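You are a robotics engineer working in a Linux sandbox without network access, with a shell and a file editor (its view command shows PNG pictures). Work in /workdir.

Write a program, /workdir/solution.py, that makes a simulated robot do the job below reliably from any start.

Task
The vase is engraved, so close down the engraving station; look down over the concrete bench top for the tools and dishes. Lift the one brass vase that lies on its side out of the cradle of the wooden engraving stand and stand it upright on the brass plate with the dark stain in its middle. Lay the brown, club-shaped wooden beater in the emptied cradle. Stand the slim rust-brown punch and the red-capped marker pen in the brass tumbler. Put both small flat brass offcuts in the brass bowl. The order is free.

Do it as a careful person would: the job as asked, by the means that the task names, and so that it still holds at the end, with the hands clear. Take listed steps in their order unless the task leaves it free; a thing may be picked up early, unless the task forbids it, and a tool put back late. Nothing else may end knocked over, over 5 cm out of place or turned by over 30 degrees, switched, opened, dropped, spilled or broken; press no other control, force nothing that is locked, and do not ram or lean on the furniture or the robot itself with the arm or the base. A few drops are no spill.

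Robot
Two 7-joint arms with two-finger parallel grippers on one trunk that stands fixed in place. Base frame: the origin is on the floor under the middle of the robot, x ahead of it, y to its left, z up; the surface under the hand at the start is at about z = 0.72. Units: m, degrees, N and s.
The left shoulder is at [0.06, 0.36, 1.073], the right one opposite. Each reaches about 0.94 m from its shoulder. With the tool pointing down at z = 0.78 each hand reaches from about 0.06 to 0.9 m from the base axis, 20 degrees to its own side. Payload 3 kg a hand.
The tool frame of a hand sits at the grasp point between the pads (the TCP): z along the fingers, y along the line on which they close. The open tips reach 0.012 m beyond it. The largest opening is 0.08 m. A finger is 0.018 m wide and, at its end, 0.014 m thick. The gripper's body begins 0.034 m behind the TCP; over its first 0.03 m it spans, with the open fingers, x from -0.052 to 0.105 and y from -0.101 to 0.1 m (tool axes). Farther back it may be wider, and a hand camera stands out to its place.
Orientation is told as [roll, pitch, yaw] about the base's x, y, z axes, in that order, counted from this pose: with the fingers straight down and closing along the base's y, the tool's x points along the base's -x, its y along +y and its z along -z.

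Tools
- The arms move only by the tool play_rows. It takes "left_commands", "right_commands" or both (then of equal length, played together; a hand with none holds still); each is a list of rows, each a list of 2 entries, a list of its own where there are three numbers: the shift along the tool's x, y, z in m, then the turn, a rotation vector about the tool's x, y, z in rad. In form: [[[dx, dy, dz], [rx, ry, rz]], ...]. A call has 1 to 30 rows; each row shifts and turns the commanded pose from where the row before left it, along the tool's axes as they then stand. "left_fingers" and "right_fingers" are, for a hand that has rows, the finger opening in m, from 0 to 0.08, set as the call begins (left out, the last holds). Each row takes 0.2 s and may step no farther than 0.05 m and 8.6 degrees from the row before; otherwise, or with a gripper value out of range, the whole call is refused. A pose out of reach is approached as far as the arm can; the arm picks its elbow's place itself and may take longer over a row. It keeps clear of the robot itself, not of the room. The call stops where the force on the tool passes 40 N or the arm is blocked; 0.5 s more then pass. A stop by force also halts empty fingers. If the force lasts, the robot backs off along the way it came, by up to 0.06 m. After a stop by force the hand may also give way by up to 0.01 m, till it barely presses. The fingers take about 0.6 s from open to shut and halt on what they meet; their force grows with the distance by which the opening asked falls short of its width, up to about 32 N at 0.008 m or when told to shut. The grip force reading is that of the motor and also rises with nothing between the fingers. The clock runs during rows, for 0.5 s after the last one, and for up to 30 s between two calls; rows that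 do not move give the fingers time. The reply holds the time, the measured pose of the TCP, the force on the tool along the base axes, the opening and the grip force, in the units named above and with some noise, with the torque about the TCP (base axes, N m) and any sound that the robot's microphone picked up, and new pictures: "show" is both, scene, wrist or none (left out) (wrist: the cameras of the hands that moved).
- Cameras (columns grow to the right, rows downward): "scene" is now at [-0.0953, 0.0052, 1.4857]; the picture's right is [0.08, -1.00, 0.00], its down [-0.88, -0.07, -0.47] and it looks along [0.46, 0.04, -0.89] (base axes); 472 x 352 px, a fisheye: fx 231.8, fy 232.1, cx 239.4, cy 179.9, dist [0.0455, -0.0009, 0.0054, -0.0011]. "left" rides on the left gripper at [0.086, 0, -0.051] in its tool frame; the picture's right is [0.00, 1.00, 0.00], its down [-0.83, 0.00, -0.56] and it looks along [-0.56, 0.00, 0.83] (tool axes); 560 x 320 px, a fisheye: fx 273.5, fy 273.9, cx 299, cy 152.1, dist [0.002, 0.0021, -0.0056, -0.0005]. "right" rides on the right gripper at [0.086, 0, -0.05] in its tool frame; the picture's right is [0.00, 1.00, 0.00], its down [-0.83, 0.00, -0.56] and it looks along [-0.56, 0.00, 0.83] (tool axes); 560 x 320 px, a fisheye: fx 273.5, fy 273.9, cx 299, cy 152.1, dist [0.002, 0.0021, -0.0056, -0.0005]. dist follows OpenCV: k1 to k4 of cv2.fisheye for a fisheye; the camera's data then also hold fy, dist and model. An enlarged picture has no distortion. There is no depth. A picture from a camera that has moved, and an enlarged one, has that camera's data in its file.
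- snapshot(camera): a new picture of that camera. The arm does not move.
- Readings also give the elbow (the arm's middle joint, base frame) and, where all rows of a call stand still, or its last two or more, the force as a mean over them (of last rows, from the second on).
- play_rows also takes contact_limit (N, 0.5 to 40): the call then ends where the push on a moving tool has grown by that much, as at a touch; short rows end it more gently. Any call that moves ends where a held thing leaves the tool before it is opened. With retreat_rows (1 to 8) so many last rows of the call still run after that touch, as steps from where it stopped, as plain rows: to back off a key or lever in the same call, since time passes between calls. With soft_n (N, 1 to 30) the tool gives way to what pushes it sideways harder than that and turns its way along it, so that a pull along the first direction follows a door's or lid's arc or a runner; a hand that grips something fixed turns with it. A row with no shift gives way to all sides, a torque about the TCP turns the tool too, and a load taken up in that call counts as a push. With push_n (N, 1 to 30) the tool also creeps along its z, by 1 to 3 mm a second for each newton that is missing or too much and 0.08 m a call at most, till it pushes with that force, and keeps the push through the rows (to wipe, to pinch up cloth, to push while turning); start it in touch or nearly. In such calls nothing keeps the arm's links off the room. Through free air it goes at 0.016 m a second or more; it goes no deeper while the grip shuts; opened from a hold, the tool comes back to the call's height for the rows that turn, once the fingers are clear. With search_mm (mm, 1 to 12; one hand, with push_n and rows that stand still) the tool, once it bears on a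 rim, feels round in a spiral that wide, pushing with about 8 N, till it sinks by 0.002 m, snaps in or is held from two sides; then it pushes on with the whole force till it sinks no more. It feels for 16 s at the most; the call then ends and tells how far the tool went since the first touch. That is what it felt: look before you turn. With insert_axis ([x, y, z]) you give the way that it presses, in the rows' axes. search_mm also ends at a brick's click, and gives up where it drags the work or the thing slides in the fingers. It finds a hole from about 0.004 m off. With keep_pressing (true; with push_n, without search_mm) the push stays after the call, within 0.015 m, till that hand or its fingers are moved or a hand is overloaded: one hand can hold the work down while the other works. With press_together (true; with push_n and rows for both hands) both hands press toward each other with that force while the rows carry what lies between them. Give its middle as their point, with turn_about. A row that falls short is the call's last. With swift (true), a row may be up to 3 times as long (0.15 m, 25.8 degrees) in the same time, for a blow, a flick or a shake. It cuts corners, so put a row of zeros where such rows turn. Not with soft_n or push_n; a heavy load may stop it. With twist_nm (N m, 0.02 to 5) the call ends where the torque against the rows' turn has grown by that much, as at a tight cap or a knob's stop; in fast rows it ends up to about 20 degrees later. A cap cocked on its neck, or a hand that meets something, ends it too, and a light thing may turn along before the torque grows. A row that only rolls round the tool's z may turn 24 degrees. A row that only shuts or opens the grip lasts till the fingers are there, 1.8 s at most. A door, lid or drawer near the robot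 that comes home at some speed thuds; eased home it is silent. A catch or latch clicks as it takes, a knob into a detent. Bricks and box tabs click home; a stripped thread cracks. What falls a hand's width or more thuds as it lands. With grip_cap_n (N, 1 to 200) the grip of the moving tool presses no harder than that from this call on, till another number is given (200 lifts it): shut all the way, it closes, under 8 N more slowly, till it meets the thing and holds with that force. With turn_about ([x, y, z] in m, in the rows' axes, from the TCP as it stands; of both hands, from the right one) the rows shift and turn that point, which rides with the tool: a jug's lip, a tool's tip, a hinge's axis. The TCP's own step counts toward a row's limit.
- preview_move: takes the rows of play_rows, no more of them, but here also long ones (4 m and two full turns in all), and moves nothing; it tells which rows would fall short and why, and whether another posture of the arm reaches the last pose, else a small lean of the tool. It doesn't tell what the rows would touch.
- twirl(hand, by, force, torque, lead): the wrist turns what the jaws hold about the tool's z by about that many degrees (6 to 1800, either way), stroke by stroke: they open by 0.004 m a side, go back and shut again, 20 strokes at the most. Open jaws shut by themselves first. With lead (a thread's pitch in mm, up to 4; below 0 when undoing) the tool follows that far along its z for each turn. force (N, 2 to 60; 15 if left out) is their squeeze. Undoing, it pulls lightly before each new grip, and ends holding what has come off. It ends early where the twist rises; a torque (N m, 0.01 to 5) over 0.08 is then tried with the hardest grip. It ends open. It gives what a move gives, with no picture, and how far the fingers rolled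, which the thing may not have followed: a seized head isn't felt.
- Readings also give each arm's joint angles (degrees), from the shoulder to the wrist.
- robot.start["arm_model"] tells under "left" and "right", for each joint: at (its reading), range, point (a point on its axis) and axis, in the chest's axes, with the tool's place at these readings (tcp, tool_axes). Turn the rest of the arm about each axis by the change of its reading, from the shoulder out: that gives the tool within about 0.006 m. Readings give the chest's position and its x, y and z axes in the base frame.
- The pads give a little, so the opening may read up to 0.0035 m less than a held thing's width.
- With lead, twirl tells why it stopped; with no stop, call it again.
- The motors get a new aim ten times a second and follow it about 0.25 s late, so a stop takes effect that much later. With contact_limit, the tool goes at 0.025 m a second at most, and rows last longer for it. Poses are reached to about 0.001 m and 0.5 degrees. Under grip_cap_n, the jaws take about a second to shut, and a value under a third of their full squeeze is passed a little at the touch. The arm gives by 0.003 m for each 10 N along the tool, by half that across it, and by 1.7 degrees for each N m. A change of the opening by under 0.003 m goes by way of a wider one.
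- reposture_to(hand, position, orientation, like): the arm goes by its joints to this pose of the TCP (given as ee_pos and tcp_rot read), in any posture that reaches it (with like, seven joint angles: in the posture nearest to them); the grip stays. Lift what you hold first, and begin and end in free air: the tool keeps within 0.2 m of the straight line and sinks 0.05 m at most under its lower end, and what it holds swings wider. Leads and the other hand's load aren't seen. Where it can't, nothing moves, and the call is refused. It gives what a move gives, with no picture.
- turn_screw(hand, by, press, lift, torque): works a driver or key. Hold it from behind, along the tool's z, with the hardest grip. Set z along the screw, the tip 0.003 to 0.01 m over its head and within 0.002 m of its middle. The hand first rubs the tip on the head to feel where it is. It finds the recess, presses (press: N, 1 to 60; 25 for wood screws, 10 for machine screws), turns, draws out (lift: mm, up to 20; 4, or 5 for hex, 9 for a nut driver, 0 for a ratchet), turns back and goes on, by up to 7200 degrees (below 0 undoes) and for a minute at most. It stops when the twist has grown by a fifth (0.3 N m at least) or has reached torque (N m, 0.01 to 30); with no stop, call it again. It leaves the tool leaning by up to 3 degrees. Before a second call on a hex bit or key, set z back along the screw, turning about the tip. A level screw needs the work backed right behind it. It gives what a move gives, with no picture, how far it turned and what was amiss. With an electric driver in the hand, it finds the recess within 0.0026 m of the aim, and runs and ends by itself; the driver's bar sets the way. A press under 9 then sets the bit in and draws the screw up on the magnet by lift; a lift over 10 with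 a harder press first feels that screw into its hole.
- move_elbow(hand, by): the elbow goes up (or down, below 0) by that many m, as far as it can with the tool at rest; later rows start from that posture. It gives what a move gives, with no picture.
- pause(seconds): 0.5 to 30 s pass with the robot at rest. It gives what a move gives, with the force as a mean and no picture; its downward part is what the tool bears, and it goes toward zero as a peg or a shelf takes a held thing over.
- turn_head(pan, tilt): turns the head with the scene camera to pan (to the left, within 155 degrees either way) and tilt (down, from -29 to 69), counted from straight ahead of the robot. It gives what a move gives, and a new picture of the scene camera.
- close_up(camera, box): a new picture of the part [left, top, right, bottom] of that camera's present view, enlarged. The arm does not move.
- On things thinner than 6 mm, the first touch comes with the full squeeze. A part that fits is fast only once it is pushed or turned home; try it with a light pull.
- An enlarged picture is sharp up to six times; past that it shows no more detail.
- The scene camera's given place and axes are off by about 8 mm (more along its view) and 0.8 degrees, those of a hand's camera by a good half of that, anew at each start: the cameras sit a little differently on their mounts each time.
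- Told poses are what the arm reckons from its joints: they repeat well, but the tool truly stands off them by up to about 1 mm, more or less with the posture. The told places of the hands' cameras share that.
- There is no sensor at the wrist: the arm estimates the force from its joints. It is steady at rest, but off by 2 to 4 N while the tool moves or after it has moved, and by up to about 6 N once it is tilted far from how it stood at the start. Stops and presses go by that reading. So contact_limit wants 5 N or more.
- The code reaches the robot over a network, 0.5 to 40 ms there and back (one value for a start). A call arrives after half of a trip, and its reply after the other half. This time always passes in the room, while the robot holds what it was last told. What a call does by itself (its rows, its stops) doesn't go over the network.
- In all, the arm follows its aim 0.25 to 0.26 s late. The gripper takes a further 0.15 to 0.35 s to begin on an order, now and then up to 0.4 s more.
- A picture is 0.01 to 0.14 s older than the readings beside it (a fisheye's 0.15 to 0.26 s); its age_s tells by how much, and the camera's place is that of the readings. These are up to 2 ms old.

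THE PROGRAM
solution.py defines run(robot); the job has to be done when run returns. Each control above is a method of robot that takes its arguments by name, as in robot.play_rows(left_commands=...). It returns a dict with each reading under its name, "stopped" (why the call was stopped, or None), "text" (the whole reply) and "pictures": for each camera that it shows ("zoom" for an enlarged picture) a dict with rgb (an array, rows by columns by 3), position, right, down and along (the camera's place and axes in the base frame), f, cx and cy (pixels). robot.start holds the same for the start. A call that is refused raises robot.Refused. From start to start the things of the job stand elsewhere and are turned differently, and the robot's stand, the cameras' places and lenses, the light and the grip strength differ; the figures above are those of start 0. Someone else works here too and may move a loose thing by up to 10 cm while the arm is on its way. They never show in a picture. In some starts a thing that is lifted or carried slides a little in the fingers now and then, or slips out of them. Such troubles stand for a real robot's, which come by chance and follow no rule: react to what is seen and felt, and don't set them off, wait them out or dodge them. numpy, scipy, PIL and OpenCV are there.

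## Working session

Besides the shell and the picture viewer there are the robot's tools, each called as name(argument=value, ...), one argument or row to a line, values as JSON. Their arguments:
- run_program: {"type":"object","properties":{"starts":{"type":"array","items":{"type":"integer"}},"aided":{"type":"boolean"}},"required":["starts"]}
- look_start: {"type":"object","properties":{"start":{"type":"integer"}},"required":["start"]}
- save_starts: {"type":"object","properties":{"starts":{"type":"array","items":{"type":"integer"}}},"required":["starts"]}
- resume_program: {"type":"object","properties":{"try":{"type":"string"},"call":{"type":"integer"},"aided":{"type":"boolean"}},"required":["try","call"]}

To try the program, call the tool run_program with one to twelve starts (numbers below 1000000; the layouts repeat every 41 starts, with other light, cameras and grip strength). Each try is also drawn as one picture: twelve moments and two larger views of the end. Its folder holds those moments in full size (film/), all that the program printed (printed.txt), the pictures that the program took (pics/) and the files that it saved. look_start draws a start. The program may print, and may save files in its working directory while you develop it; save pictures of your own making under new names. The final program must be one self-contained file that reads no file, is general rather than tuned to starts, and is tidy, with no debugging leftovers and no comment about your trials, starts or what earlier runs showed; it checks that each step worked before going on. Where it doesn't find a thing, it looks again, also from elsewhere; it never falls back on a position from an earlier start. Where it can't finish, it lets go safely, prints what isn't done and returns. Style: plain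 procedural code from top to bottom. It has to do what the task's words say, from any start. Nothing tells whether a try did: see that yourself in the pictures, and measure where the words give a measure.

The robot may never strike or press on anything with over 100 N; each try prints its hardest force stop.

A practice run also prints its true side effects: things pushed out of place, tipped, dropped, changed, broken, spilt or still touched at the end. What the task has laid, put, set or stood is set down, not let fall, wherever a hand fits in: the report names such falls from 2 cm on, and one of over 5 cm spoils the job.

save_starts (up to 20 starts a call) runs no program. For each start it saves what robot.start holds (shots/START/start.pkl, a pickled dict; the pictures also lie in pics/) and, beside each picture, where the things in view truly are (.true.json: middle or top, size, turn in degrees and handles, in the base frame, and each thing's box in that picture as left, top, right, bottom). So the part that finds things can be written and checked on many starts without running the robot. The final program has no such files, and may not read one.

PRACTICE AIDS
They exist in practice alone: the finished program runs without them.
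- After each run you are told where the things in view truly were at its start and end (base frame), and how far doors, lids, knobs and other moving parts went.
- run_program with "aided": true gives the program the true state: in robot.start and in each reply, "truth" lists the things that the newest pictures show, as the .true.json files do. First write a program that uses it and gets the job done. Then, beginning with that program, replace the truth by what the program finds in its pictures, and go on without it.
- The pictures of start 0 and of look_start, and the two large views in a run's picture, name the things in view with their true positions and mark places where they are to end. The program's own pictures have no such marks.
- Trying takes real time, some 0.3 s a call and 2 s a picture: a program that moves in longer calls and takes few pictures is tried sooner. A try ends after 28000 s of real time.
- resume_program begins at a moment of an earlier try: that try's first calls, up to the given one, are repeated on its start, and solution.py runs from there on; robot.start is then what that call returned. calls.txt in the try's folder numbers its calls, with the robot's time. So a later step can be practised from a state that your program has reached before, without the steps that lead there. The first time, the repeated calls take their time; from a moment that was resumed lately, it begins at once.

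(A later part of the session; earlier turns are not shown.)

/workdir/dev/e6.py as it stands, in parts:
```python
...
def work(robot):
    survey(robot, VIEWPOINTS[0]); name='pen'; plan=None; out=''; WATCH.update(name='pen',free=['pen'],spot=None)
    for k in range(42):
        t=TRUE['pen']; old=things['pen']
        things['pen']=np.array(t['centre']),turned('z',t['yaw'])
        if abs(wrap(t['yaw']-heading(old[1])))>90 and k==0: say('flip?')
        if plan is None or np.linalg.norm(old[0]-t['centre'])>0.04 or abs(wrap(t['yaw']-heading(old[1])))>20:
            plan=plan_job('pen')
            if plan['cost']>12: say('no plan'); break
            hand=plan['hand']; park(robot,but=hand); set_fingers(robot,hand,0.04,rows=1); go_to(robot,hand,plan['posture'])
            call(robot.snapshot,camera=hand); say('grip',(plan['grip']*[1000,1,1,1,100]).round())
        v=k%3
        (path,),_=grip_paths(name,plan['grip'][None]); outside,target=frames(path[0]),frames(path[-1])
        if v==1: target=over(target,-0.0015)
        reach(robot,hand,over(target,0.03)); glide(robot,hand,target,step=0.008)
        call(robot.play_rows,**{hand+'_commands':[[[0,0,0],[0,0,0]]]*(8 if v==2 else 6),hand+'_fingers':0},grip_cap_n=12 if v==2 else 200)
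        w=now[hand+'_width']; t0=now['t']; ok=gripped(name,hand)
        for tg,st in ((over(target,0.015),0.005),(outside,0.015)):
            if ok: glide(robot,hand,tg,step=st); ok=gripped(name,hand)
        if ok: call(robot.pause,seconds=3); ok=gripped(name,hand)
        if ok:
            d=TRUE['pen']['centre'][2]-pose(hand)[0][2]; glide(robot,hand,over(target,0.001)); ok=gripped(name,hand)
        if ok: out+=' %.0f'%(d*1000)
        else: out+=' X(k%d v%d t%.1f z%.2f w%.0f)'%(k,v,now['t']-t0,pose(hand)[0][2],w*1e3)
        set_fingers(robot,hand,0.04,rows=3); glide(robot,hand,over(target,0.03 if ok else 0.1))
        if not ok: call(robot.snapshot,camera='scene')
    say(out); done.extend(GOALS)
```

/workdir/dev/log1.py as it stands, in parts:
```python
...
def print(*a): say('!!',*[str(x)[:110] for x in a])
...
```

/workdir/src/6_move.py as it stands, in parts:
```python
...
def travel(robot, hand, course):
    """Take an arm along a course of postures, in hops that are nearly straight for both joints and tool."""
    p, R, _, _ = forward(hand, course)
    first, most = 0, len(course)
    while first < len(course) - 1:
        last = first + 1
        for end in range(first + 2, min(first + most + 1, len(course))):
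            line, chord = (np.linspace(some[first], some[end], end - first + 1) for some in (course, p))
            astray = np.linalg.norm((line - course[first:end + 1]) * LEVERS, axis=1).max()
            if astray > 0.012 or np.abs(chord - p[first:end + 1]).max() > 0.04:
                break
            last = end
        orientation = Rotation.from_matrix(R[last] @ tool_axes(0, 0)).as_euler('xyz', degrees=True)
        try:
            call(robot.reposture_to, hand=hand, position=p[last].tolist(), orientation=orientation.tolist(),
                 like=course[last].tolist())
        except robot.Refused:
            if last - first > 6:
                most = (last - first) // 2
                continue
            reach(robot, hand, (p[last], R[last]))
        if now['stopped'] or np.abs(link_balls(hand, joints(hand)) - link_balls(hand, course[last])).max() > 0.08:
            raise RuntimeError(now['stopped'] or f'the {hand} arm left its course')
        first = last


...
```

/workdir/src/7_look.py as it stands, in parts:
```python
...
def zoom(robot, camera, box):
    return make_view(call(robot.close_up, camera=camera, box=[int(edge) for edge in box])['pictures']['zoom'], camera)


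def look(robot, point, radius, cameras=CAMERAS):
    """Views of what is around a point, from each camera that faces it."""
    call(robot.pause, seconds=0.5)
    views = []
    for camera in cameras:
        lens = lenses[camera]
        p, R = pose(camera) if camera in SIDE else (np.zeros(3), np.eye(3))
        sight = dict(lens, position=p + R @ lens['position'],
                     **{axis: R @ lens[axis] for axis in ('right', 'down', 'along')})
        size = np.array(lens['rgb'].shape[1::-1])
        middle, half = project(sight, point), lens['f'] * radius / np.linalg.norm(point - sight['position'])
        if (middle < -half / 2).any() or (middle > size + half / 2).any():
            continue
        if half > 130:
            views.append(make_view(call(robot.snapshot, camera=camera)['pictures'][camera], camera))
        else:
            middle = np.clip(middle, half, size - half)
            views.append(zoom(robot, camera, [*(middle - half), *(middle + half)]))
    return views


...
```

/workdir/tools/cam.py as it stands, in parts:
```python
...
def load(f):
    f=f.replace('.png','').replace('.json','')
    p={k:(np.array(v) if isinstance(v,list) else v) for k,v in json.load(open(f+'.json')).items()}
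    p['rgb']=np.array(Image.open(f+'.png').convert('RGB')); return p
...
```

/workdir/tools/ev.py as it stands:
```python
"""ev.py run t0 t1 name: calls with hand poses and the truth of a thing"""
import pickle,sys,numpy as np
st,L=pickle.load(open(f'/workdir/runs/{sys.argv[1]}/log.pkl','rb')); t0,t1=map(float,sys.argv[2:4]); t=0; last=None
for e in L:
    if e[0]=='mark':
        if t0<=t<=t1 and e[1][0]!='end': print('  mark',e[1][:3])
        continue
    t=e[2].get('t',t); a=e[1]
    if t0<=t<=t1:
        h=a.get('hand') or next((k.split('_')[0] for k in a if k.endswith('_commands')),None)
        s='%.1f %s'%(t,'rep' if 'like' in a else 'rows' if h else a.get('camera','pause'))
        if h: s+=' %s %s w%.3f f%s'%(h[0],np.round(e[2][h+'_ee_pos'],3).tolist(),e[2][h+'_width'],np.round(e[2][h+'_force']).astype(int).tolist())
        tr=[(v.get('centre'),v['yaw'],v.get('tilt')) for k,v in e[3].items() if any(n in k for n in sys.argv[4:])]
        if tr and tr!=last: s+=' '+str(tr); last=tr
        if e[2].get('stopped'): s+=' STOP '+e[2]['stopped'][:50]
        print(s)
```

```bash
cd /workdir && cat > tools/nudges.py <<'EOF'
"""nudges.py runs...: when the tumbler/bowl/plate/cradle truly moved or turned"""
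import pickle,sys,glob,numpy as np
for p in sys.argv[1:]:
  for f in sorted(glob.glob(f'/workdir/runs/{p}*/log.pkl')):
    st,L=pickle.load(open(f,'rb')); T={}; cur=None; ph=None; out=[]; t=0
    for e in L:
        if e[0]=='mark':
            if e[1][0]=='plan': cur=e[1][1]['name']
            if e[1][0]!='end': ph=e[1][0]
            continue
        t=e[2].get('t',t)
        for k,v in e[3].items():
            if k in('tumbler','bowl','plate','cradle'):
                c=np.array(v.get('centre',v.get('top')))
                if k in T:
                    d=np.linalg.norm(c-T[k][0])*1000; a=(v['yaw']-T[k][1]+180)%360-180
                    if d>1.5 or abs(a)>1.5: out.append('%.0f %s/%s %s %.0fmm %.0fdeg'%(t,cur,ph,k,d,a))
                T[k]=c,v['yaw']
    print(f.split('/')[-2],'; '.join(out))
    del L
EOF
python tools/nudges.py 023 022 015
```

```text
023_start216 
023_start217 
023_start218 264 pen/goal tumbler 2mm 1deg
023_start219 
023_start220 
023_start221 57 first offcut/around plate 98mm -2deg
023_start222 
023_start223 
023_start224 212 punch/gone tumbler 3mm -6deg; 214 punch/gone tumbler 2mm 0deg
023_start225 
022_start208 
022_start209 268 None/gone tumbler 1mm -2deg
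022_start210 
022_start211 
022_start212 
022_start213 
022_start214 
022_start215 
015_start127 242 None/goal tumbler 2mm 5deg
015_start128 491 None/goal tumbler 3mm 1deg
015_start129 156 None/after tumbler 59mm 1deg; 157 None/around tumbler 20mm 1deg
015_start131 
015_start133 321 None/goal tumbler 3mm 7deg
015_start134 
015_start143 
015_start146 
015_start156 206 None/goal tumbler 3mm 6deg; 208 None/goal tumbler 1mm 3deg
015_start163 
```

```bash
cd /workdir && cp solution.py dev/final_024.py && cp -r src src_v024 && cat src/*.py dev/log1.py > solution.py && rm -rf runs/016_* runs/017_*; df -h /workdir | tail -1
```

```text
/dev/vda        252G  6.6G   75G   9% /
```

run_program(
  starts=[228,230,235,236,237,238,239,240,241,242],
  aided=true,
)

```text
start 228: the program ran to its end; ended at 636 s after 318 calls; force stops 0; side effects: none; picture: runs/025_start228/film.png
truly, at the start (base frame, m): unfinished brass vase middle [0.777, 0.21, 1.067], turned -77.0 degrees; tarnished brass plate middle [0.423, 0.045, 0.73], turned 6.0 degrees; wooden beater middle [0.43, 0.39, 0.736], turned 0.0 degrees; stand cradle top [0.777, 0.21, 1.03], turned -77.0 degrees; marker pen middle [0.336, 0.241, 0.729], turned 103.0 degrees; brass tumbler middle [0.436, 0.25, 0.768], turned -37.0 degrees; engraving stand middle [0.782, 0.207, 0.889], turned -90.0 degrees; engraving punch middle [0.291, 0.157, 0.724], turned -91.0 degrees; brass offcut middle [0.249, 0.019, 0.724], turned -53.0 degrees; brass bowl middle [0.298, -0.314, 0.745], turned 152.0 degrees; brass offcut middle [0.455, -0.243, 0.724], turned -48.0 degrees; rail nut middle [0.734, 0.13, 1.019], turned to 0.0 degrees (shut 0.0, open 1440.0)
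truly, at the end (base frame, m): unfinished brass vase middle [0.425, 0.041, 0.875], turned -156.0 degrees; tarnished brass plate middle [0.423, 0.045, 0.73], turned 6.0 degrees; wooden beater middle [0.78, 0.21, 1.059], turned 13.0 degrees; stand cradle top [0.777, 0.21, 1.03], turned -77.0 degrees; marker pen middle [0.439, 0.236, 0.791], turned 171.0 degrees; brass tumbler middle [0.438, 0.25, 0.768], turned -26.0 degrees; engraving stand middle [0.782, 0.207, 0.889], turned -90.0 degrees; brass offcut middle [0.295, -0.317, 0.74], turned 7.0 degrees; brass bowl middle [0.298, -0.314, 0.745], turned 152.0 degrees; brass offcut middle [0.297, -0.314, 0.732], turned 18.0 degrees; finished brass vase middle [0.437, 0.731, 0.878], turned -65.0 degrees
truly, parts that move: rail nut turns from 0 (shut) to 1440 (open) degrees: 0 at the start, 0 to 0 on the way, 0 at the end; washer slides from 0 (shut) to 6 (open) mm: -0 at the start, -0 to -0 on the way, -0 at the end; rail nut turns from 0 (shut) to 1440 (open) degrees: 0 at the start, 0 to 0 on the way, 0 at the end; rail nut turns from 0 (shut) to 1440 (open) degrees: 0 at the start, 0 to 0 on the way, 0 at the end
11 survey  
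11 first l 1.6
87 second l 1.8
142 punch r 4.8
217 pen r 3.6
250 !! the pen is not in the fingers
272 survey  
272 pen r 3.5
323 TARGET MOVE pen [-0.081, 0.012, 0.0]
334 !! the pen is not in the fingers
354 survey  
354 pen r 1.7
426 OFF beater:8
449 vase l 2.2
467 OFF beater:8
503 OFF beater:8
518 beater l 6.7
560 beater l 3.1
636 survey  
636 real 1510 6

start 230: the program ran to its end; ended at 530 s after 269 calls; force stops 0; side effects: none; picture: runs/025_start230/film.png
truly, at the start (base frame, m): unfinished brass vase middle [0.777, 0.111, 1.067], turned -77.0 degrees; tarnished brass plate middle [0.455, -0.199, 0.73], turned -46.0 degrees; wooden beater middle [0.529, 0.297, 0.736], turned 13.0 degrees; stand cradle top [0.777, 0.11, 1.03], turned -77.0 degrees; marker pen middle [0.248, 0.239, 0.729], turned -174.0 degrees; brass tumbler middle [0.414, 0.174, 0.768], turned -66.0 degrees; engraving stand middle [0.782, 0.107, 0.889], turned -90.0 degrees; engraving punch middle [0.291, 0.058, 0.724], turned -91.0 degrees; brass offcut middle [0.347, 0.024, 0.724], turned -58.0 degrees; brass bowl middle [0.349, -0.507, 0.745], turned -49.0 degrees; brass offcut middle [0.246, -0.245, 0.724], turned -128.0 degrees; rail nut middle [0.734, 0.03, 1.019], turned to 0.0 degrees (shut 0.0, open 1440.0)
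truly, at the end (base frame, m): unfinished brass vase middle [0.452, -0.196, 0.875], turned -98.0 degrees; tarnished brass plate middle [0.455, -0.199, 0.73], turned -46.0 degrees; wooden beater middle [0.776, 0.109, 1.061], turned 12.0 degrees; stand cradle top [0.777, 0.11, 1.03], turned -77.0 degrees; marker pen middle [0.415, 0.165, 0.791], turned -2.0 degrees; brass tumbler middle [0.414, 0.174, 0.768], turned -66.0 degrees; engraving stand middle [0.782, 0.107, 0.889], turned -90.0 degrees; brass offcut middle [0.348, -0.509, 0.74], turned 151.0 degrees; brass bowl middle [0.349, -0.507, 0.745], turned -49.0 degrees; brass offcut middle [0.349, -0.507, 0.732], turned 176.0 degrees; finished brass vase middle [0.437, 0.631, 0.878], turned -65.0 degrees
truly, parts that move: rail nut turns from 0 (shut) to 1440 (open) degrees: 0 at the start, 0 to 0 on the way, 0 at the end; washer slides from 0 (shut) to 6 (open) mm: -0 at the start, -0 to -0 on the way, -0 at the end; rail nut turns from 0 (shut) to 1440 (open) degrees: 0 at the start, 0 to 0 on the way, 0 at the end; rail nut turns from 0 (shut) to 1440 (open) degrees: 0 at the start, 0 to 0 on the way, 0 at the end
11 survey  
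11 first r 5.9
92 second r 2.2
144 punch r 4.1
206 pen r 2.5
276 vase r 1.9
348 beater l SPOT 7.3
446 beater l 2.4
530 survey  
530 real 1396 6

start 235: the program ran to its end; ended at 506 s after 276 calls; force stops 0; side effects: none; picture: runs/025_start235/film.png
truly, at the start (base frame, m): unfinished brass vase middle [0.777, 0.111, 1.067], turned -77.0 degrees; tarnished brass plate middle [0.492, -0.18, 0.73], turned 106.0 degrees; wooden beater middle [0.533, 0.29, 0.736], turned 177.0 degrees; stand cradle top [0.777, 0.11, 1.03], turned -77.0 degrees; marker pen middle [0.27, 0.17, 0.729], turned -90.0 degrees; brass tumbler middle [0.35, 0.187, 0.768], turned 69.0 degrees; engraving stand middle [0.782, 0.107, 0.889], turned -90.0 degrees; engraving punch middle [0.291, 0.058, 0.724], turned -91.0 degrees; brass offcut middle [0.364, 0.026, 0.724], turned -60.0 degrees; brass bowl middle [0.263, -0.284, 0.745], turned 105.0 degrees; brass offcut middle [0.332, -0.442, 0.724], turned -101.0 degrees; rail nut middle [0.734, 0.03, 1.019], turned to 0.0 degrees (shut 0.0, open 1440.0)
truly, at the end (base frame, m): unfinished brass vase middle [0.493, -0.176, 0.875], turned -105.0 degrees; tarnished brass plate middle [0.492, -0.18, 0.73], turned 106.0 degrees; wooden beater middle [0.776, 0.11, 1.061], turned -167.0 degrees; stand cradle top [0.777, 0.11, 1.03], turned -77.0 degrees; marker pen middle [0.357, 0.179, 0.791], turned -113.0 degrees; brass tumbler middle [0.35, 0.187, 0.768], turned 69.0 degrees; engraving stand middle [0.782, 0.107, 0.889], turned -90.0 degrees; brass offcut middle [0.264, -0.281, 0.74], turned -115.0 degrees; brass bowl middle [0.263, -0.284, 0.745], turned 105.0 degrees; brass offcut middle [0.264,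 -0.283, 0.732], turned -116.0 degrees; finished brass vase middle [0.437, 0.631, 0.878], turned -65.0 degrees
truly, parts that move: rail nut turns from 0 (shut) to 1440 (open) degrees: 0 at the start, 0 to 0 on the way, 0 at the end; washer slides from 0 (shut) to 6 (open) mm: -0 at the start, -0 to -0 on the way, -0 at the end; rail nut turns from 0 (shut) to 1440 (open) degrees: 0 at the start, 0 to 0 on the way, 0 at the end; rail nut turns from 0 (shut) to 1440 (open) degrees: 0 at the start, 0 to 0 on the way, 0 at the end
11 survey  
11 first l 2.9
88 second l 1.3
136 punch r SPOT 0.8
200 punch r 1.5
255 pen l 2.2
312 OFF beater:12
334 vase r 2.0
353 OFF beater:12
394 OFF beater:12
409 beater l 3.7
506 survey  
506 real 1268 6

start 236: the program ran to its end; ended at 441 s after 236 calls; force stops 0; side effects: none; picture: runs/025_start236/film.png
truly, at the start (base frame, m): unfinished brass vase middle [0.777, 0.111, 1.067], turned -77.0 degrees; tarnished brass plate middle [0.47, -0.12, 0.73], turned -90.0 degrees; wooden beater middle [0.43, 0.29, 0.736], turned 0.0 degrees; stand cradle top [0.777, 0.11, 1.03], turned -77.0 degrees; marker pen middle [0.302, 0.227, 0.729], turned -165.0 degrees; brass tumbler middle [0.445, 0.106, 0.768], turned -163.0 degrees; engraving stand middle [0.782, 0.107, 0.889], turned -90.0 degrees; engraving punch middle [0.291, 0.058, 0.724], turned -91.0 degrees; brass offcut middle [0.215, 0.041, 0.724], turned -111.0 degrees; brass bowl middle [0.338, -0.465, 0.745], turned 104.0 degrees; brass offcut middle [0.44, -0.347, 0.724], turned -124.0 degrees; rail nut middle [0.734, 0.03, 1.019], turned to 0.0 degrees (shut 0.0, open 1440.0)
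truly, at the end (base frame, m): unfinished brass vase middle [0.469, -0.116, 0.875], turned -105.0 degrees; tarnished brass plate middle [0.47, -0.12, 0.73], turned -90.0 degrees; wooden beater middle [0.769, 0.108, 1.062], turned 13.0 degrees; stand cradle top [0.777, 0.11, 1.03], turned -77.0 degrees; marker pen middle [0.437, 0.094, 0.791], turned -6.0 degrees; brass tumbler middle [0.445, 0.106, 0.768], turned -163.0 degrees; engraving stand middle [0.782, 0.107, 0.889], turned -90.0 degrees; engraving punch middle [0.454, 0.122, 0.78], turned -120.0 degrees; brass offcut middle [0.334, -0.463, 0.74], turned 155.0 degrees; brass bowl middle [0.338, -0.465, 0.745], turned 104.0 degrees; brass offcut middle [0.336, -0.465, 0.732], turned 179.0 degrees; finished brass vase middle [0.437, 0.631, 0.878], turned -65.0 degrees
truly, parts that move: rail nut turns from 0 (shut) to 1440 (open) degrees: 0 at the start, 0 to 0 on the way, 0 at the end; washer slides from 0 (shut) to 6 (open) mm: -0 at the start, -0 to -0 on the way, -0 at the end; rail nut turns from 0 (shut) to 1440 (open) degrees: 0 at the start, 0 to 0 on the way, 0 at the end; rail nut turns from 0 (shut) to 1440 (open) degrees: 0 at the start, 0 to 0 on the way, 0 at the end; rail nut turns from 0 (shut) to 1440 (open) degrees: 0 at the start, 0 to 0 on the way, 0 at the end
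11 survey  
11 first r 3.5
82 second r 2.7
139 punch r 2.6
203 pen r 1.4
271 vase r 2.4
346 beater r 1.7
441 survey  
441 real 1117 6

start 237: the program ran to its end; ended at 516 s after 279 calls; force stops 0; side effects: none; picture: runs/025_start237/film.png
truly, at the start (base frame, m): unfinished brass vase middle [0.777, 0.211, 1.067], turned -77.0 degrees; tarnished brass plate middle [0.435, 0.001, 0.73], turned 178.0 degrees; wooden beater middle [0.416, 0.345, 0.736], turned -154.0 degrees; stand cradle top [0.777, 0.21, 1.03], turned -77.0 degrees; marker pen middle [0.233, 0.136, 0.729], turned -100.0 degrees; brass tumbler middle [0.446, 0.175, 0.768], turned 34.0 degrees; engraving stand middle [0.782, 0.207, 0.889], turned -90.0 degrees; engraving punch middle [0.291, 0.158, 0.724], turned -91.0 degrees; brass offcut middle [0.429, -0.221, 0.724], turned 56.0 degrees; brass bowl middle [0.305, -0.298, 0.745], turned -4.0 degrees; brass offcut middle [0.381, -0.153, 0.724], turned -145.0 degrees; rail nut middle [0.734, 0.13, 1.019], turned to 0.0 degrees (shut 0.0, open 1440.0)
truly, at the end (base frame, m): unfinished brass vase middle [0.435, -0.002, 0.875], turned 27.0 degrees; tarnished brass plate middle [0.435, 0.001, 0.73], turned 178.0 degrees; wooden beater middle [0.779, 0.21, 1.06], turned 13.0 degrees; stand cradle top [0.777, 0.21, 1.03], turned -77.0 degrees; marker pen middle [0.443, 0.164, 0.791], turned -7.0 degrees; brass tumbler middle [0.446, 0.175, 0.768], turned 35.0 degrees; engraving stand middle [0.782, 0.207, 0.889], turned -90.0 degrees; brass offcut middle [0.303, -0.297, 0.74], turned -12.0 degrees; brass bowl middle [0.305, -0.298, 0.745], turned -4.0 degrees; brass offcut middle [0.305, -0.298, 0.732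], turned 157.0 degrees; finished brass vase middle [0.437, 0.731, 0.878], turned -65.0 degrees
truly, parts that move: rail nut turns from 0 (shut) to 1440 (open) degrees: 0 at the start, 0 to 0 on the way, 0 at the end; washer slides from 0 (shut) to 6 (open) mm: -0 at the start, -0 to -0 on the way, -0 at the end; rail nut turns from 0 (shut) to 1440 (open) degrees: 0 at the start, 0 to 0 on the way, 0 at the end; rail nut turns from 0 (shut) to 1440 (open) degrees: 0 at the start, 0 to 0 on the way, 0 at the end; rail nut turns from 0 (shut) to 1440 (open) degrees: 0 at the start, 0 to 0 on the way, 0 at the end
11 survey  
11 first l 1.2
92 second l 1.0
136 punch r 2.5
212 pen r 1.4
223 OFF plate:9
286 vase l 3.7
319 STOP stopped in row 5 (left hand): the held thing left the tool; the commanded pose is now the 
322 !! stopped in row 5 (left hand): the held thing left the tool; the commanded pose is now the measured one
338 survey vase:7 
338 vase l 2.7
412 hold vase 8->3 dp -3 0.031
428 beater l 2.8
516 survey  
516 real 1309 6

start 238: the program ran to its end; ended at 448 s after 256 calls; force stops 0; side effects: none; picture: runs/025_start238/film.png
truly, at the start (base frame, m): unfinished brass vase middle [0.827, 0.16, 1.067], turned -77.0 degrees; tarnished brass plate middle [0.571, -0.133, 0.73], turned -97.0 degrees; wooden beater middle [0.545, 0.284, 0.736], turned 95.0 degrees; stand cradle top [0.827, 0.16, 1.03], turned -77.0 degrees; marker pen middle [0.3, 0.265, 0.729], turned 78.0 degrees; brass tumbler middle [0.382, 0.248, 0.768], turned 7.0 degrees; engraving stand middle [0.832, 0.157, 0.889], turned -90.0 degrees; engraving punch middle [0.341, 0.107, 0.724], turned -91.0 degrees; brass offcut middle [0.289, -0.228, 0.724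], turned 147.0 degrees; brass bowl middle [0.374, -0.436, 0.745], turned -101.0 degrees; brass offcut middle [0.398, -0.225, 0.724], turned 128.0 degrees; rail nut middle [0.784, 0.08, 1.019], turned to 0.0 degrees (shut 0.0, open 1440.0)
truly, at the end (base frame, m): unfinished brass vase middle [0.568, -0.134, 0.875], turned 67.0 degrees; tarnished brass plate middle [0.571, -0.133, 0.73], turned -97.0 degrees; wooden beater middle [0.827, 0.159, 1.061], turned -167.0 degrees; stand cradle top [0.827, 0.16, 1.03], turned -77.0 degrees; marker pen middle [0.388, 0.228, 0.792], turned 111.0 degrees; brass tumbler middle [0.382, 0.249, 0.768], turned 4.0 degrees; engraving stand middle [0.832, 0.157, 0.889], turned -90.0 degrees; brass offcut middle [0.374, -0.436, 0.74], turned 103.0 degrees; brass bowl middle [0.374, -0.436, 0.745], turned -101.0 degrees; brass offcut middle [0.372, -0.436, 0.732], turned 155.0 degrees; finished brass vase middle [0.487, 0.681, 0.878], turned -65.0 degrees
truly, parts that move: rail nut turns from 0 (shut) to 1440 (open) degrees: 0 at the start, 0 to 0 on the way, 0 at the end; washer slides from 0 (shut) to 6 (open) mm: -0 at the start, -0 to -0 on the way, -0 at the end; rail nut turns from 0 (shut) to 1440 (open) degrees: 0 at the start, 0 to 0 on the way, 0 at the end; rail nut turns from 0 (shut) to 1440 (open) degrees: 0 at the start, 0 to 0 on the way, 0 at the end
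11 survey  
11 first r 2.9
82 second l 3.6
127 punch r 4.3
200 pen r 2.1
272 vase l 4.3
339 hold vase 6->2 dp -3 0.032
354 beater l 3.6
448 survey beat:5 
448 real 1059 6

start 239: the program ran to its end; ended at 458 s after 247 calls; force stops 0; side effects: none; picture: runs/025_start239/film.png
truly, at the start (base frame, m): unfinished brass vase middle [0.777, 0.211, 1.067], turned -77.0 degrees; tarnished brass plate middle [0.476, -0.117, 0.73], turned 10.0 degrees; wooden beater middle [0.43, 0.39, 0.736], turned 0.0 degrees; stand cradle top [0.777, 0.21, 1.03], turned -77.0 degrees; marker pen middle [0.379, 0.314, 0.729], turned 0.0 degrees; brass tumbler middle [0.224, 0.274, 0.768], turned -84.0 degrees; engraving stand middle [0.782, 0.207, 0.889], turned -90.0 degrees; engraving punch middle [0.291, 0.158, 0.724], turned -91.0 degrees; brass offcut middle [0.266, -0.117, 0.724], turned 158.0 degrees; brass bowl middle [0.263, -0.273, 0.745], turned -134.0 degrees; brass offcut middle [0.382, -0.39, 0.724], turned 68.0 degrees; rail nut middle [0.734, 0.13, 1.019], turned to 0.0 degrees (shut 0.0, open 1440.0)
truly, at the end (base frame, m): unfinished brass vase middle [0.472, -0.119, 0.875], turned 45.0 degrees; tarnished brass plate middle [0.476, -0.117, 0.73], turned 10.0 degrees; wooden beater middle [0.777, 0.21, 1.061], turned -167.0 degrees; marker pen middle [0.237, 0.261, 0.792], turned -58.0 degrees; brass tumbler middle [0.223, 0.276, 0.768], turned -76.0 degrees; engraving stand middle [0.782, 0.207, 0.889], turned -90.0 degrees; brass offcut middle [0.263, -0.268, 0.739], turned 101.0 degrees; brass bowl middle [0.263, -0.273, 0.745], turned -134.0 degrees; brass offcut middle [0.261, -0.273, 0.731], turned 1.0 degrees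; finished brass vase middle [0.437, 0.731, 0.878], turned -65.0 degrees
truly, parts that move: rail nut turns from 0 (shut) to 1440 (open) degrees: 0 at the start, 0 to 0 on the way, 0 at the end; washer slides from 0 (shut) to 6 (open) mm: -0 at the start, -0 to -0 on the way, 0 at the end; rail nut turns from 0 (shut) to 1440 (open) degrees: 0 at the start, 0 to 0 on the way, 0 at the end; rail nut turns from 0 (shut) to 1440 (open) degrees: 0 at the start, 0 to 0 on the way, 0 at the end; rail nut turns from 0 (shut) to 1440 (open) degrees: 0 at the start, 0 to 0 on the way, 0 at the end
11 survey  
11 first l 3.4
86 second l 2.7
134 punch r 6.0
209 pen l 3.8
295 vase l 3.5
370 beater l 3.1
458 survey  
458 real 1213 6

start 240: the program ran to its end; ended at 499 s after 276 calls; force stops 0; side effects: none; picture: runs/025_start240/film.png
truly, at the start (base frame, m): unfinished brass vase middle [0.777, 0.111, 1.067], turned -77.0 degrees; tarnished brass plate middle [0.47, -0.12, 0.73], turned -90.0 degrees; wooden beater middle [0.473, 0.352, 0.736], turned 178.0 degrees; stand cradle top [0.777, 0.11, 1.03], turned -77.0 degrees; marker pen middle [0.305, 0.19, 0.729], turned -9.0 degrees; brass tumbler middle [0.447, 0.07, 0.768], turned 164.0 degrees; engraving stand middle [0.782, 0.107, 0.889], turned -90.0 degrees; engraving punch middle [0.291, 0.058, 0.724], turned -91.0 degrees; brass offcut middle [0.212, 0.002, 0.724], turned 9.0 degrees; brass bowl middle [0.257, -0.252, 0.745], turned -20.0 degrees; brass offcut middle [0.419, -0.425, 0.724], turned -152.0 degrees; rail nut middle [0.734, 0.03, 1.019], turned to 0.0 degrees (shut 0.0, open 1440.0)
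truly, at the end (base frame, m): unfinished brass vase middle [0.469, -0.118, 0.875], turned -111.0 degrees; tarnished brass plate middle [0.47, -0.12, 0.73], turned -90.0 degrees; wooden beater middle [0.774, 0.109, 1.061], turned 13.0 degrees; stand cradle top [0.777, 0.11, 1.03], turned -77.0 degrees; marker pen middle [0.44, 0.072, 0.791], turned 30.0 degrees; brass tumbler middle [0.447, 0.07, 0.768], turned 164.0 degrees; engraving stand middle [0.782, 0.107, 0.889], turned -90.0 degrees; brass offcut middle [0.258, -0.254, 0.74], turned -10.0 degrees; brass bowl middle [0.257, -0.252, 0.745], turned -20.0 degrees; brass offcut middle [0.256, -0.251, 0.732], turned 177.0 degrees; finished brass vase middle [0.437, 0.631, 0.878], turned -65.0 degrees
truly, parts that move: rail nut turns from 0 (shut) to 1440 (open) degrees: 0 at the start, 0 to 0 on the way, 0 at the end; washer slides from 0 (shut) to 6 (open) mm: -0 at the start, -0 to -0 on the way, 0 at the end; rail nut turns from 0 (shut) to 1440 (open) degrees: 0 at the start, 0 to 0 on the way, 0 at the end; rail nut turns from 0 (shut) to 1440 (open) degrees: 0 at the start, 0 to 0 on the way, 0 at the end
11 survey  
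11 first r SPOT 1.9
78 first l 2.6
127 second l 1.8
180 punch r 2.7
257 pen l 2.4
328 vase r 2.1
407 beater l 5.5
499 survey  
499 real 1224 6

start 241: the program ran to its end; ended at 531 s after 284 calls; force stops 0; side effects: none; picture: runs/025_start241/film.png
truly, at the start (base frame, m): unfinished brass vase middle [0.777, 0.11, 1.067], turned -77.0 degrees; tarnished brass plate middle [0.47, -0.12, 0.73], turned -90.0 degrees; wooden beater middle [0.469, 0.327, 0.736], turned -172.0 degrees; stand cradle top [0.777, 0.11, 1.03], turned -77.0 degrees; marker pen middle [0.233, 0.056, 0.729], turned -81.0 degrees; brass tumbler middle [0.434, 0.144, 0.768], turned 148.0 degrees; engraving stand middle [0.782, 0.107, 0.889], turned -90.0 degrees; engraving punch middle [0.291, 0.057, 0.724], turned -91.0 degrees; brass offcut middle [0.291, -0.092, 0.724], turned 63.0 degrees; brass bowl middle [0.292, -0.333, 0.745], turned -26.0 degrees; brass offcut middle [0.424, -0.438, 0.724], turned -79.0 degrees; rail nut middle [0.734, 0.03, 1.019], turned to 0.0 degrees (shut 0.0, open 1440.0)
truly, at the end (base frame, m): unfinished brass vase middle [0.47, -0.118, 0.875], turned -112.0 degrees; tarnished brass plate middle [0.47, -0.12, 0.73], turned -90.0 degrees; wooden beater middle [0.757, 0.105, 1.065], turned -167.0 degrees; stand cradle top [0.777, 0.11, 1.03], turned -77.0 degrees; marker pen middle [0.431, 0.129, 0.791], turned 4.0 degrees; brass tumbler middle [0.434, 0.144, 0.768], turned 148.0 degrees; engraving stand middle [0.782, 0.107, 0.889], turned -90.0 degrees; engraving punch middle [0.438, 0.162, 0.78], turned -103.0 degrees; brass offcut middle [0.293, -0.334, 0.739], turned 7.0 degrees; brass bowl middle [0.292,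 -0.333, 0.745], turned -26.0 degrees; brass offcut middle [0.289, -0.334, 0.731], turned 12.0 degrees; finished brass vase middle [0.437, 0.631, 0.878], turned -65.0 degrees
truly, parts that move: rail nut turns from 0 (shut) to 1440 (open) degrees: 0 at the start, 0 to 0 on the way, 0 at the end; washer slides from 0 (shut) to 6 (open) mm: -0 at the start, -0 to -0 on the way, -0 at the end; rail nut turns from 0 (shut) to 1440 (open) degrees: 0 at the start, 0 to 0 on the way, 0 at the end; rail nut turns from 0 (shut) to 1440 (open) degrees: 0 at the start, 0 to 0 on the way, 0 at the end
11 survey  
11 first r 5.9
85 second l 1.7
145 punch r 6.1
209 pen r 0.9
252 STOP stopped (right hand): the held thing left the tool; the commanded pose is now the measured
252 !! stopped (right hand): the held thing left the tool; the commanded pose is now the measured one
252 !! the pen slipped out of the fingers
272 survey  
272 pen l 1.4
369 vase r 2.1
441 beater r 3.3
531 survey  
531 real 1265 6

start 242: the program ran to its end; ended at 454 s after 242 calls; force stops 0; side effects: none; picture: runs/025_start242/film.png
truly, at the start (base frame, m): unfinished brass vase middle [0.777, 0.26, 1.067], turned -77.0 degrees; tarnished brass plate middle [0.545, -0.072, 0.73], turned 96.0 degrees; wooden beater middle [0.503, 0.465, 0.736], turned -6.0 degrees; stand cradle top [0.777, 0.26, 1.03], turned -77.0 degrees; marker pen middle [0.224, 0.246, 0.729], turned -104.0 degrees; brass tumbler middle [0.383, 0.123, 0.768], turned 150.0 degrees; engraving stand middle [0.782, 0.257, 0.889], turned -90.0 degrees; engraving punch middle [0.291, 0.207, 0.724], turned -91.0 degrees; brass offcut middle [0.4, -0.116, 0.724], turned 47.0 degrees; brass bowl middle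 [0.27, -0.13, 0.745], turned 174.0 degrees; brass offcut middle [0.251, -0.236, 0.724], turned 65.0 degrees; rail nut middle [0.734, 0.18, 1.019], turned to 0.0 degrees (shut 0.0, open 1440.0)
truly, at the end (base frame, m): unfinished brass vase middle [0.544, -0.075, 0.875], turned 74.0 degrees; tarnished brass plate middle [0.545, -0.072, 0.73], turned 96.0 degrees; wooden beater middle [0.773, 0.258, 1.061], turned 13.0 degrees; marker pen middle [0.395, 0.105, 0.792], turned -61.0 degrees; brass tumbler middle [0.383, 0.123, 0.768], turned 150.0 degrees; engraving stand middle [0.782, 0.257, 0.889], turned -90.0 degrees; brass offcut middle [0.271, -0.132, 0.74], turned -99.0 degrees; brass bowl middle [0.27, -0.13, 0.745], turned 174.0 degrees
truly, parts that move: rail nut turns from 0 (shut) to 1440 (open) degrees: 0 at the start, 0 to 0 on the way, 0 at the end; washer slides from 0 (shut) to 6 (open) mm: -0 at the start, -0 to -0 on the way, -0 at the end; rail nut turns from 0 (shut) to 1440 (open) degrees: 0 at the start, 0 to 0 on the way, 0 at the end; rail nut turns from 0 (shut) to 1440 (open) degrees: 0 at the start, 0 to 0 on the way, 0 at the end
12 survey beat:6 pen:5 
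12 first l 1.4
49 OFF beater:6
80 OFF beater:6
94 second l 1.4
101 OFF beater:6
129 OFF beater:6
142 punch r 1.9
161 OFF beater:6
195 OFF beater:6
214 pen r 2.1
228 OFF beater:6
264 OFF beater:6
284 vase l 5.1
302 OFF beater:6
351 OFF beater:6
368 beater l 2.9
454 survey  
454 real 1112 6
```

```bash
cd /workdir; python tools/nudges.py 025; echo; python tools/ev.py 025_start237 305 325 vase; echo; python tools/ev.py 025_start241 228 254 pen; echo; python tools/ev.py 025_start228 238 252 pen;  python tools/ev.py 025_start228 300 336 pen
```

```text
025_start228 214 punch/gone tumbler 4mm 9deg; 216 punch/gone tumbler 1mm 3deg; 443 pen/goal tumbler 2mm -1deg
025_start230 
025_start235 
025_start236 
025_start237 
025_start238 197 punch/gone tumbler 2mm -3deg
025_start239 206 punch/gone tumbler 4mm 7deg; 208 punch/gone tumbler 2mm 1deg
025_start240 
025_start241 
025_start242 

308.7 rows l [0.739, 0.201, 1.149] w0.060 f[-1, -1, 2] [([0.777, 0.211, 1.067], -77.0, 91)]
312.1 rows l [0.738, 0.202, 1.078] w0.060 f[-2, 0, 0]
313.8 rows l [0.738, 0.201, 1.07] w0.060 f[-2, 0, 1]
315.9 rows l [0.738, 0.201, 1.07] w0.035 f[-2, 0, 0]
317.0 rows l [0.739, 0.201, 1.082] w0.035 f[-1, 0, -4] [([0.778, 0.211, 1.077], -75.0, 85)]
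319.2 rows l [0.738, 0.201, 1.155] w0.000 f[-1, 0, 0] [([0.76, 0.22, 1.071], -88.0, 89)] STOP stopped in row 5 (left hand): the held thing left 
321.3 rows l [0.738, 0.201, 1.155] w0.060 f[-1, 0, 0]
322.1 rows l [0.738, 0.201, 1.149] w0.060 f[-1, 0, 0]
324.0 rep l [0.476, 0.572, 1.258] w0.060 f[0, -2, 1]

229.8 rows r [0.225, 0.11, 0.745] w0.037 f[0, 0, 2] [([0.233, 0.056, 0.729], -81.0, 0)]
231.3 rows r [0.226, 0.11, 0.737] w0.037 f[-1, 0, 3]
233.4 rows r [0.226, 0.11, 0.737] w0.016 f[0, 0, 2] [([0.233, 0.056, 0.729], -81.0, 1)]
234.6 rows r [0.226, 0.11, 0.751] w0.016 f[1, 0, 0] [([0.232, 0.057, 0.744], -82.0, 1)]
236.5 rows r [0.226, 0.109, 0.837] w0.016 f[0, 0, 2] [([0.232, 0.055, 0.829], -81.0, 0)]
251.7 rep r [0.318, 0.058, 0.845] w0.000 f[-2, 3, 3] [([0.27, 0.044, 0.73], -97.0, 72)] STOP stopped (right hand): the held thing left the tool
253.5 rep r [0.515, -0.039, 1.146] w0.000 f[1, 1, 3]

240.7 rows r [0.324, 0.289, 0.745] w0.037 f[1, -1, 2] [([0.336, 0.241, 0.729], 103.0, 0)]
242.4 rows r [0.324, 0.289, 0.737] w0.037 f[0, -1, 2]
244.5 rows r [0.324, 0.289, 0.737] w0.019 f[1, -1, 1] [([0.336, 0.241, 0.729], 104.0, 0)]
245.8 rows r [0.324, 0.289, 0.752] w0.019 f[0, -1, -1] [([0.336, 0.24, 0.744], 104.0, 1)]
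247.5 rows r [0.325, 0.289, 0.837] w0.000 f[1, 0, 0] [([0.332, 0.266, 0.729], 100.0, 18)]
249.4 rows r [0.325, 0.289, 0.837] w0.037 f[1, 0, 0]
250.1 rows r [0.324, 0.289, 0.837] w0.037 f[1, -1, -1]
302.8 rows r [0.33, -0.62, 1.25] w0.037 f[0, -1, 0] [([0.332, 0.266, 0.729], 100.0, 18)]
304.8 rep r [0.504, -0.422, 1.265] w0.037 f[1, -2, 1]
306.6 rep r [0.592, -0.058, 1.179] w0.037 f[1, -1, 0]
308.7 rep r [0.473, 0.166, 1.047] w0.037 f[0, 0, 1]
310.3 rep r [0.321, 0.315, 0.836] w0.037 f[0, 0, 0]
  mark ('around', 'pen', 'right')
311.3 pause
311.3 scene
311.3 left
311.3 right
318.9 rows r [0.321, 0.317, 0.836] w0.037 f[0, -1, 1]
323.0 rows r [0.322, 0.316, 0.745] w0.037 f[1, 0, 2] [([0.251, 0.278, 0.729], 112.0, 162)]
324.7 rows r [0.322, 0.316, 0.736] w0.037 f[1, 0, 1]
327.0 rows r [0.322, 0.316, 0.736] w0.000 f[0, -1, 1]
329.1 rows r [0.322, 0.316, 0.736] w0.037 f[1, -1, 1]
333.6 rows r [0.322, 0.316, 0.836] w0.037 f[0, -1, 0]
```

```bash
cd /workdir && python tools/ev.py 025_start228 195 218 punch tumbler; echo; python tools/ev.py 025_start239 190 210 punch tumbler; echo; python tools/ev.py 025_start236 185 204 punch tumbler; python - <<'EOF'
import pickle,glob,numpy as np
from scipy.spatial.transform import Rotation as Ro
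for f in sorted(glob.glob('/workdir/runs/02[35]*/log.pkl')):
    st,L=pickle.load(open(f,'rb')); T={}; cur=None; last=None
    for i,e in enumerate(L):
        if e[0]=='call': T.update(e[3]); last=e[2] if 'left_ee_pos' in e[2] else last; continue
        if e[1][0]=='plan': cur=e[1][1]
        if e[1][0]=='gone' and cur['name']=='punch':
            h=cur['hand']; p=np.array(last[h+'_ee_pos']); R=Ro.from_euler('xyz',last[h+'_tcp_rot'],degrees=True).as_matrix()@np.diag([-1,1,-1])
            c=np.array(T['tumbler']['centre']); y0=T['tumbler']['yaw']
            T2=dict(T)
            for e2 in L[i:]:
                if e2[0]=='call': T2.update(e2[3])
                elif e2[1][0]=='after': break
            fw=R[:,2]*[1,1,0]; fw/=np.linalg.norm(fw)
            print(f.split('/')[-2],'s %.0f lean %.0f side %.0f'%(cur['grip'][0]*1000,cur['grip'][1],cur['grip'][3]),'dive %.0f'%np.degrees(np.arcsin(-R[2,2])),'tcp fwd %.0f lat %.0f z %.0f'%((p-c)@fw*1000,(p-c)@R[:,1]*1000,(p[2]-0.815)*1000),'tilt',T['punch'].get('tilt'),'->',T2['punch'].get('tilt'),'moved %.0f %.0f'%(np.linalg.norm(T2['tumbler']['centre']-c)*1000,T2['tumbler']['yaw']-y0))
EOF
```

```text
196.2 rep r [0.439, 0.266, 0.947] w0.009 f[-1, 0, -3] [([0.436, 0.25, 0.768], -37.0, 0), ([0.439, 0.267, 0.902], -101.0, 12)]
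  mark ('goal', 'punch', 'right')
197.2 pause [([0.436, 0.25, 0.768], -37.0, 0), ([0.44, 0.267, 0.902], -101.0, 12)]
197.2 scene
197.2 left
197.2 right
202.6 rows r [0.439, 0.265, 0.944] w0.009 f[-1, 0, -2] [([0.436, 0.25, 0.768], -37.0, 0), ([0.439, 0.266, 0.899], -101.0, 12)]
207.2 rows r [0.44, 0.266, 0.841] w0.009 f[-1, -1, -2] [([0.436, 0.25, 0.768], -37.0, 0), ([0.439, 0.267, 0.795], -102.0, 12)]
211.2 rows r [0.439, 0.267, 0.826] w0.009 f[0, 0, 0] [([0.436, 0.25, 0.768], -37.0, 0), ([0.439, 0.268, 0.78], -102.0, 12)] STOP stopped in row 18 (right hand): the force on the t
  mark ('gone', 'tumbler')
212.2 pause [([0.436, 0.25, 0.768], -37.0, 0), ([0.439, 0.267, 0.78], -102.0, 12)]
212.2 scene
212.2 left
212.2 right
214.1 rows r [0.44, 0.266, 0.826] w0.021 f[0, 1, -1] [([0.438, 0.253, 0.768], -28.0, 2), ([0.438, 0.272, 0.78], -100.0, 16)]
216.2 rows r [0.427, 0.202, 0.85] w0.021 f[0, -1, -3] [([0.439, 0.252, 0.768], -25.0, 0), ([0.437, 0.271, 0.78], -97.0, 15)]
  mark ('after', 'punch')
217.2 pause
217.2 scene
217.2 left
217.2 right
  mark ('plan', {'cost': np.float64(3.620675854045253), 'name': 'pen', 'spot': None, 'hand': 'right', 'posture': array([ 49.29888396,  63.99496674,  38.95306589,  60.9573717 ,
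       -44.37305659,  88.43223748, -15.23664827]), 'grip': array([  0.05171986, -22.73342965,   0.        ,  -1.        ,
         0.1       ])})

194.0 rows r [0.208, 0.282, 0.943] w0.009 f[0, 2, 1] [([0.224, 0.274, 0.768], -84.0, 0), ([0.209, 0.282, 0.899], -32.0, 13)]
198.7 rows r [0.208, 0.283, 0.841] w0.009 f[0, 1, 2] [([0.224, 0.274, 0.768], -84.0, 0), ([0.209, 0.283, 0.796], -32.0, 13)]
202.5 rows r [0.208, 0.283, 0.825] w0.009 f[0, 1, 3] [([0.224, 0.274, 0.768], -84.0, 0), ([0.209, 0.283, 0.78], -32.0, 13)] STOP stopped in row 16 (right hand): the force on the t
  mark ('gone', 'tumbler')
203.5 pause
203.5 scene
203.5 left
203.5 right
205.5 rows r [0.208, 0.283, 0.825] w0.021 f[1, 1, 3] [([0.222, 0.277, 0.769], -77.0, 2), ([0.205, 0.286, 0.78], -30.0, 16)]
207.6 rows r [0.265, 0.248, 0.848] w0.021 f[0, 1, 2] [([0.223, 0.276, 0.768], -76.0, 0), ([0.206, 0.285, 0.78], -29.0, 14)]
  mark ('after', 'punch')
208.6 pause
208.6 scene
208.6 left
208.6 right
  mark ('plan', {'cost': np.float64(3.8171955418431076), 'name': 'pen', 'spot': None, 'hand': 'left', 'posture': array([  22.16018918,    3.21800544,  -14.65975754,  156.842066  ,
          3.71224856,   27.07240452, -176.23548644]), 'grip': array([ 0.04882146, -7.03204672,  0.        ,  1.        ,  0.1       ])})

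188.8 rows r [0.452, 0.12, 0.946] w0.009 f[1, 2, 2] [([0.445, 0.106, 0.768], -163.0, 0), ([0.453, 0.12, 0.898], -119.0, 13)]
193.5 rows r [0.453, 0.121, 0.844] w0.009 f[-1, 1, 1] [([0.445, 0.106, 0.768], -163.0, 0), ([0.454, 0.12, 0.796], -120.0, 13)]
197.1 rows r [0.452, 0.12, 0.829] w0.009 f[0, 0, 3] [([0.445, 0.106, 0.768], -163.0, 0), ([0.453, 0.12, 0.78], -120.0, 13)] STOP stopped in row 15 (right hand): the force on the t
  mark ('gone', 'tumbler')
198.1 pause
198.1 scene
198.1 left
198.1 right
200.2 rows r [0.452, 0.121, 0.829] w0.021 f[0, 1, 4] [([0.445, 0.106, 0.768], -163.0, 0), ([0.454, 0.122, 0.78], -120.0, 15)]
202.1 rows r [0.426, 0.076, 0.877] w0.021 f[-1, 1, -1]
  mark ('after', 'punch')
203.2 pause
203.2 scene
203.2 left
203.2 right
  mark ('plan', {'cost': np.float64(1.4384690900651802), 'name': 'pen', 'spot': None, 'hand': 'right', 'posture': array([ 54.32639654,  30.12190368,  17.7649091 , 117.10615323,
       -31.95349867,  32.51373773,  81.97493262]), 'grip': array([ 0.04841613, -9.43300497,  0.        ,  1.        ,  0.1       ])})
023_start216 s -49 lean 27 side 1 dive 35 tcp fwd 15 lat -0 z 13 tilt 6 -> 7 moved 0 0
023_start217 s -49 lean 40 side 1 dive 54 tcp fwd 16 lat -0 z 16 tilt 13 -> 14 moved 0 0
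023_start218 s -48 lean 29 side 1 dive 41 tcp fwd 18 lat -0 z 16 tilt 11 -> 13 moved 0 0
023_start219 s -49 lean 17 side 1 dive 27 tcp fwd 17 lat 2 z 14 tilt 10 -> 11 moved 0 0
023_start220 s -48 lean 29 side 1 dive 42 tcp fwd 15 lat -0 z 13 tilt 13 -> 16 moved 0 0
023_start221 s -48 lean 23 side 1 dive 37 tcp fwd 16 lat -1 z 13 tilt 14 -> 16 moved 0 0
023_start222 s -49 lean 25 side 1 dive 39 tcp fwd 16 lat 2 z 13 tilt 13 -> 15 moved 1 1
023_start223 s -49 lean 24 side 1 dive 37 tcp fwd 15 lat 1 z 14 tilt 12 -> 15 moved 0 0
023_start224 s -48 lean 6 side 1 dive 15 tcp fwd 17 lat -1 z 11 tilt 9 -> 11 moved 3 -6
023_start225 s -46 lean 5 side 1 dive 18 tcp fwd 18 lat 1 z 12 tilt 13 -> 14 moved 1 2
025_start228 s -48 lean 8 side 1 dive 20 tcp fwd 18 lat 0 z 11 tilt 12 -> 15 moved 4 12
025_start230 s -48 lean 5 side 1 dive 19 tcp fwd 20 lat 2 z 15 tilt 14 -> 15 moved 0 0
025_start235 s -49 lean 29 side 1 dive 43 tcp fwd 16 lat -0 z 15 tilt 14 -> 16 moved 0 0
025_start236 s -47 lean 30 side 1 dive 43 tcp fwd 16 lat 1 z 14 tilt 13 -> 15 moved 0 0
025_start237 s -48 lean 23 side 1 dive 37 tcp fwd 17 lat -0 z 13 tilt 16 -> 18 moved 0 1
025_start238 s -45 lean 7 side 1 dive 19 tcp fwd 17 lat -1 z 10 tilt 12 -> 15 moved 1 -3
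025_start239 s -45 lean 5 side 1 dive 19 tcp fwd 18 lat 1 z 10 tilt 13 -> 14 moved 2 8
025_start240 s -48 lean 19 side -1 dive 32 tcp fwd 17 lat 2 z 15 tilt 13 -> 14 moved 0 0
025_start241 s -48 lean 7 side 1 dive 20 tcp fwd 16 lat -0 z 13 tilt 12 -> 14 moved 0 0
025_start242 s -49 lean 20 side 1 dive 33 tcp fwd 17 lat -2 z 15 tilt 13 -> 15 moved 0 0
```

```bash
cd /workdir && ls runs/024_start230/pics/*.png | xargs -n1 basename | sed 's/.png//' | head -48 | tr '\n' ' '; awk '{printf "%s:%s:%s ", $1,$2,$4}' runs/024_start230/calls.txt | sed 's/play_rows/R/g; s/reposture_to/T/g; s/close_up/z/g; s/snapshot/s/g; s/pause/P/g' | cut -c1-1100
```

```text
000_left 000_right 000_scene 002_left 003_right 005_zoom 006_zoom 009_zoom 010_zoom 012_scene 013_zoom 015_zoom 024_zoom 025_left 026_zoom 043_zoom 044_left 045_zoom 064_zoom 065_zoom 066_right 071_zoom 072_zoom 073_right 087_zoom 088_zoom 089_right 095_zoom 096_zoom 097_right 102_zoom 103_zoom 104_right 109_zoom 110_zoom 111_right 125_zoom 126_zoom 127_right 133_zoom 134_zoom 135_right 139_zoom 140_zoom 141_right 145_zoom 146_zoom 149_zoom 1:1.0:P 2:1.1:s 3:1.1:s 4:3.2:R 5:3.2:z 6:3.2:z 7:7.0:R 8:7.0:z 9:7.0:z 10:8.7:R 11:9.8:turn_head 12:9.8:z 13:10.8:P 14:10.8:z 15:42.1:R 16:44.7:T 17:46.4:T 18:47.9:T 19:50.1:T 20:51.2:P 21:51.2:z 22:51.2:s 23:51.2:z 24:53.1:R 25:57.2:R 26:58.9:R 27:61.2:R 28:62.6:R 29:64.3:R 30:76.6:T 31:78.3:T 32:80.0:T 33:80.9:T 34:81.9:P 35:82.0:z 36:82.0:s 37:82.0:z 38:85.6:R 39:88.5:R 40:91.9:R 41:93.7:R 42:95.6:R 43:100.4:T 44:101.2:T 45:102.7:T 46:104.3:T 47:105.6:T 48:106.8:R 49:108.7:T 50:110.4:T 51:111.4:P 52:111.4:z 53:111.4:z 54:111.4:s 55:117.6:R 56:119.2:T 57:120.2:P 58:120.2:z 59:120.3:z 60:120.3:s 61:124.7:R 62:129.1:R 63:130.8:R 64:133.1:R 65:134.4:R 66:136.1:R 67:147.8:T 68:149.6:T 69:150.7:T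 70:151.7:P 71:151.7:z 72:151.7:z 73:151.8:s 74:154.0:R 75:156.8:R 76:159.4:R 77:160.4:P 78:160.4:z 79:160.4:z 80:160.4:s 81:162.5:R 82:164.4:R 83:165.4:P 84:165.4:z 85:165.4:z 86:165.5:s 87:168.4:R 88:170.1:T 89:171.2:T 90:172.2:P 91:172.2:z 92:172.2:z 93:172.2:s 94:178.8:R 95:183.0:R 96:184.5:R 97:186.6:R 98:187.7:R 99:189.4:R 100:199.2:T 101:200.8:T 102:202.5:T 103:203.5:P 104:203.5:z 105:20
```

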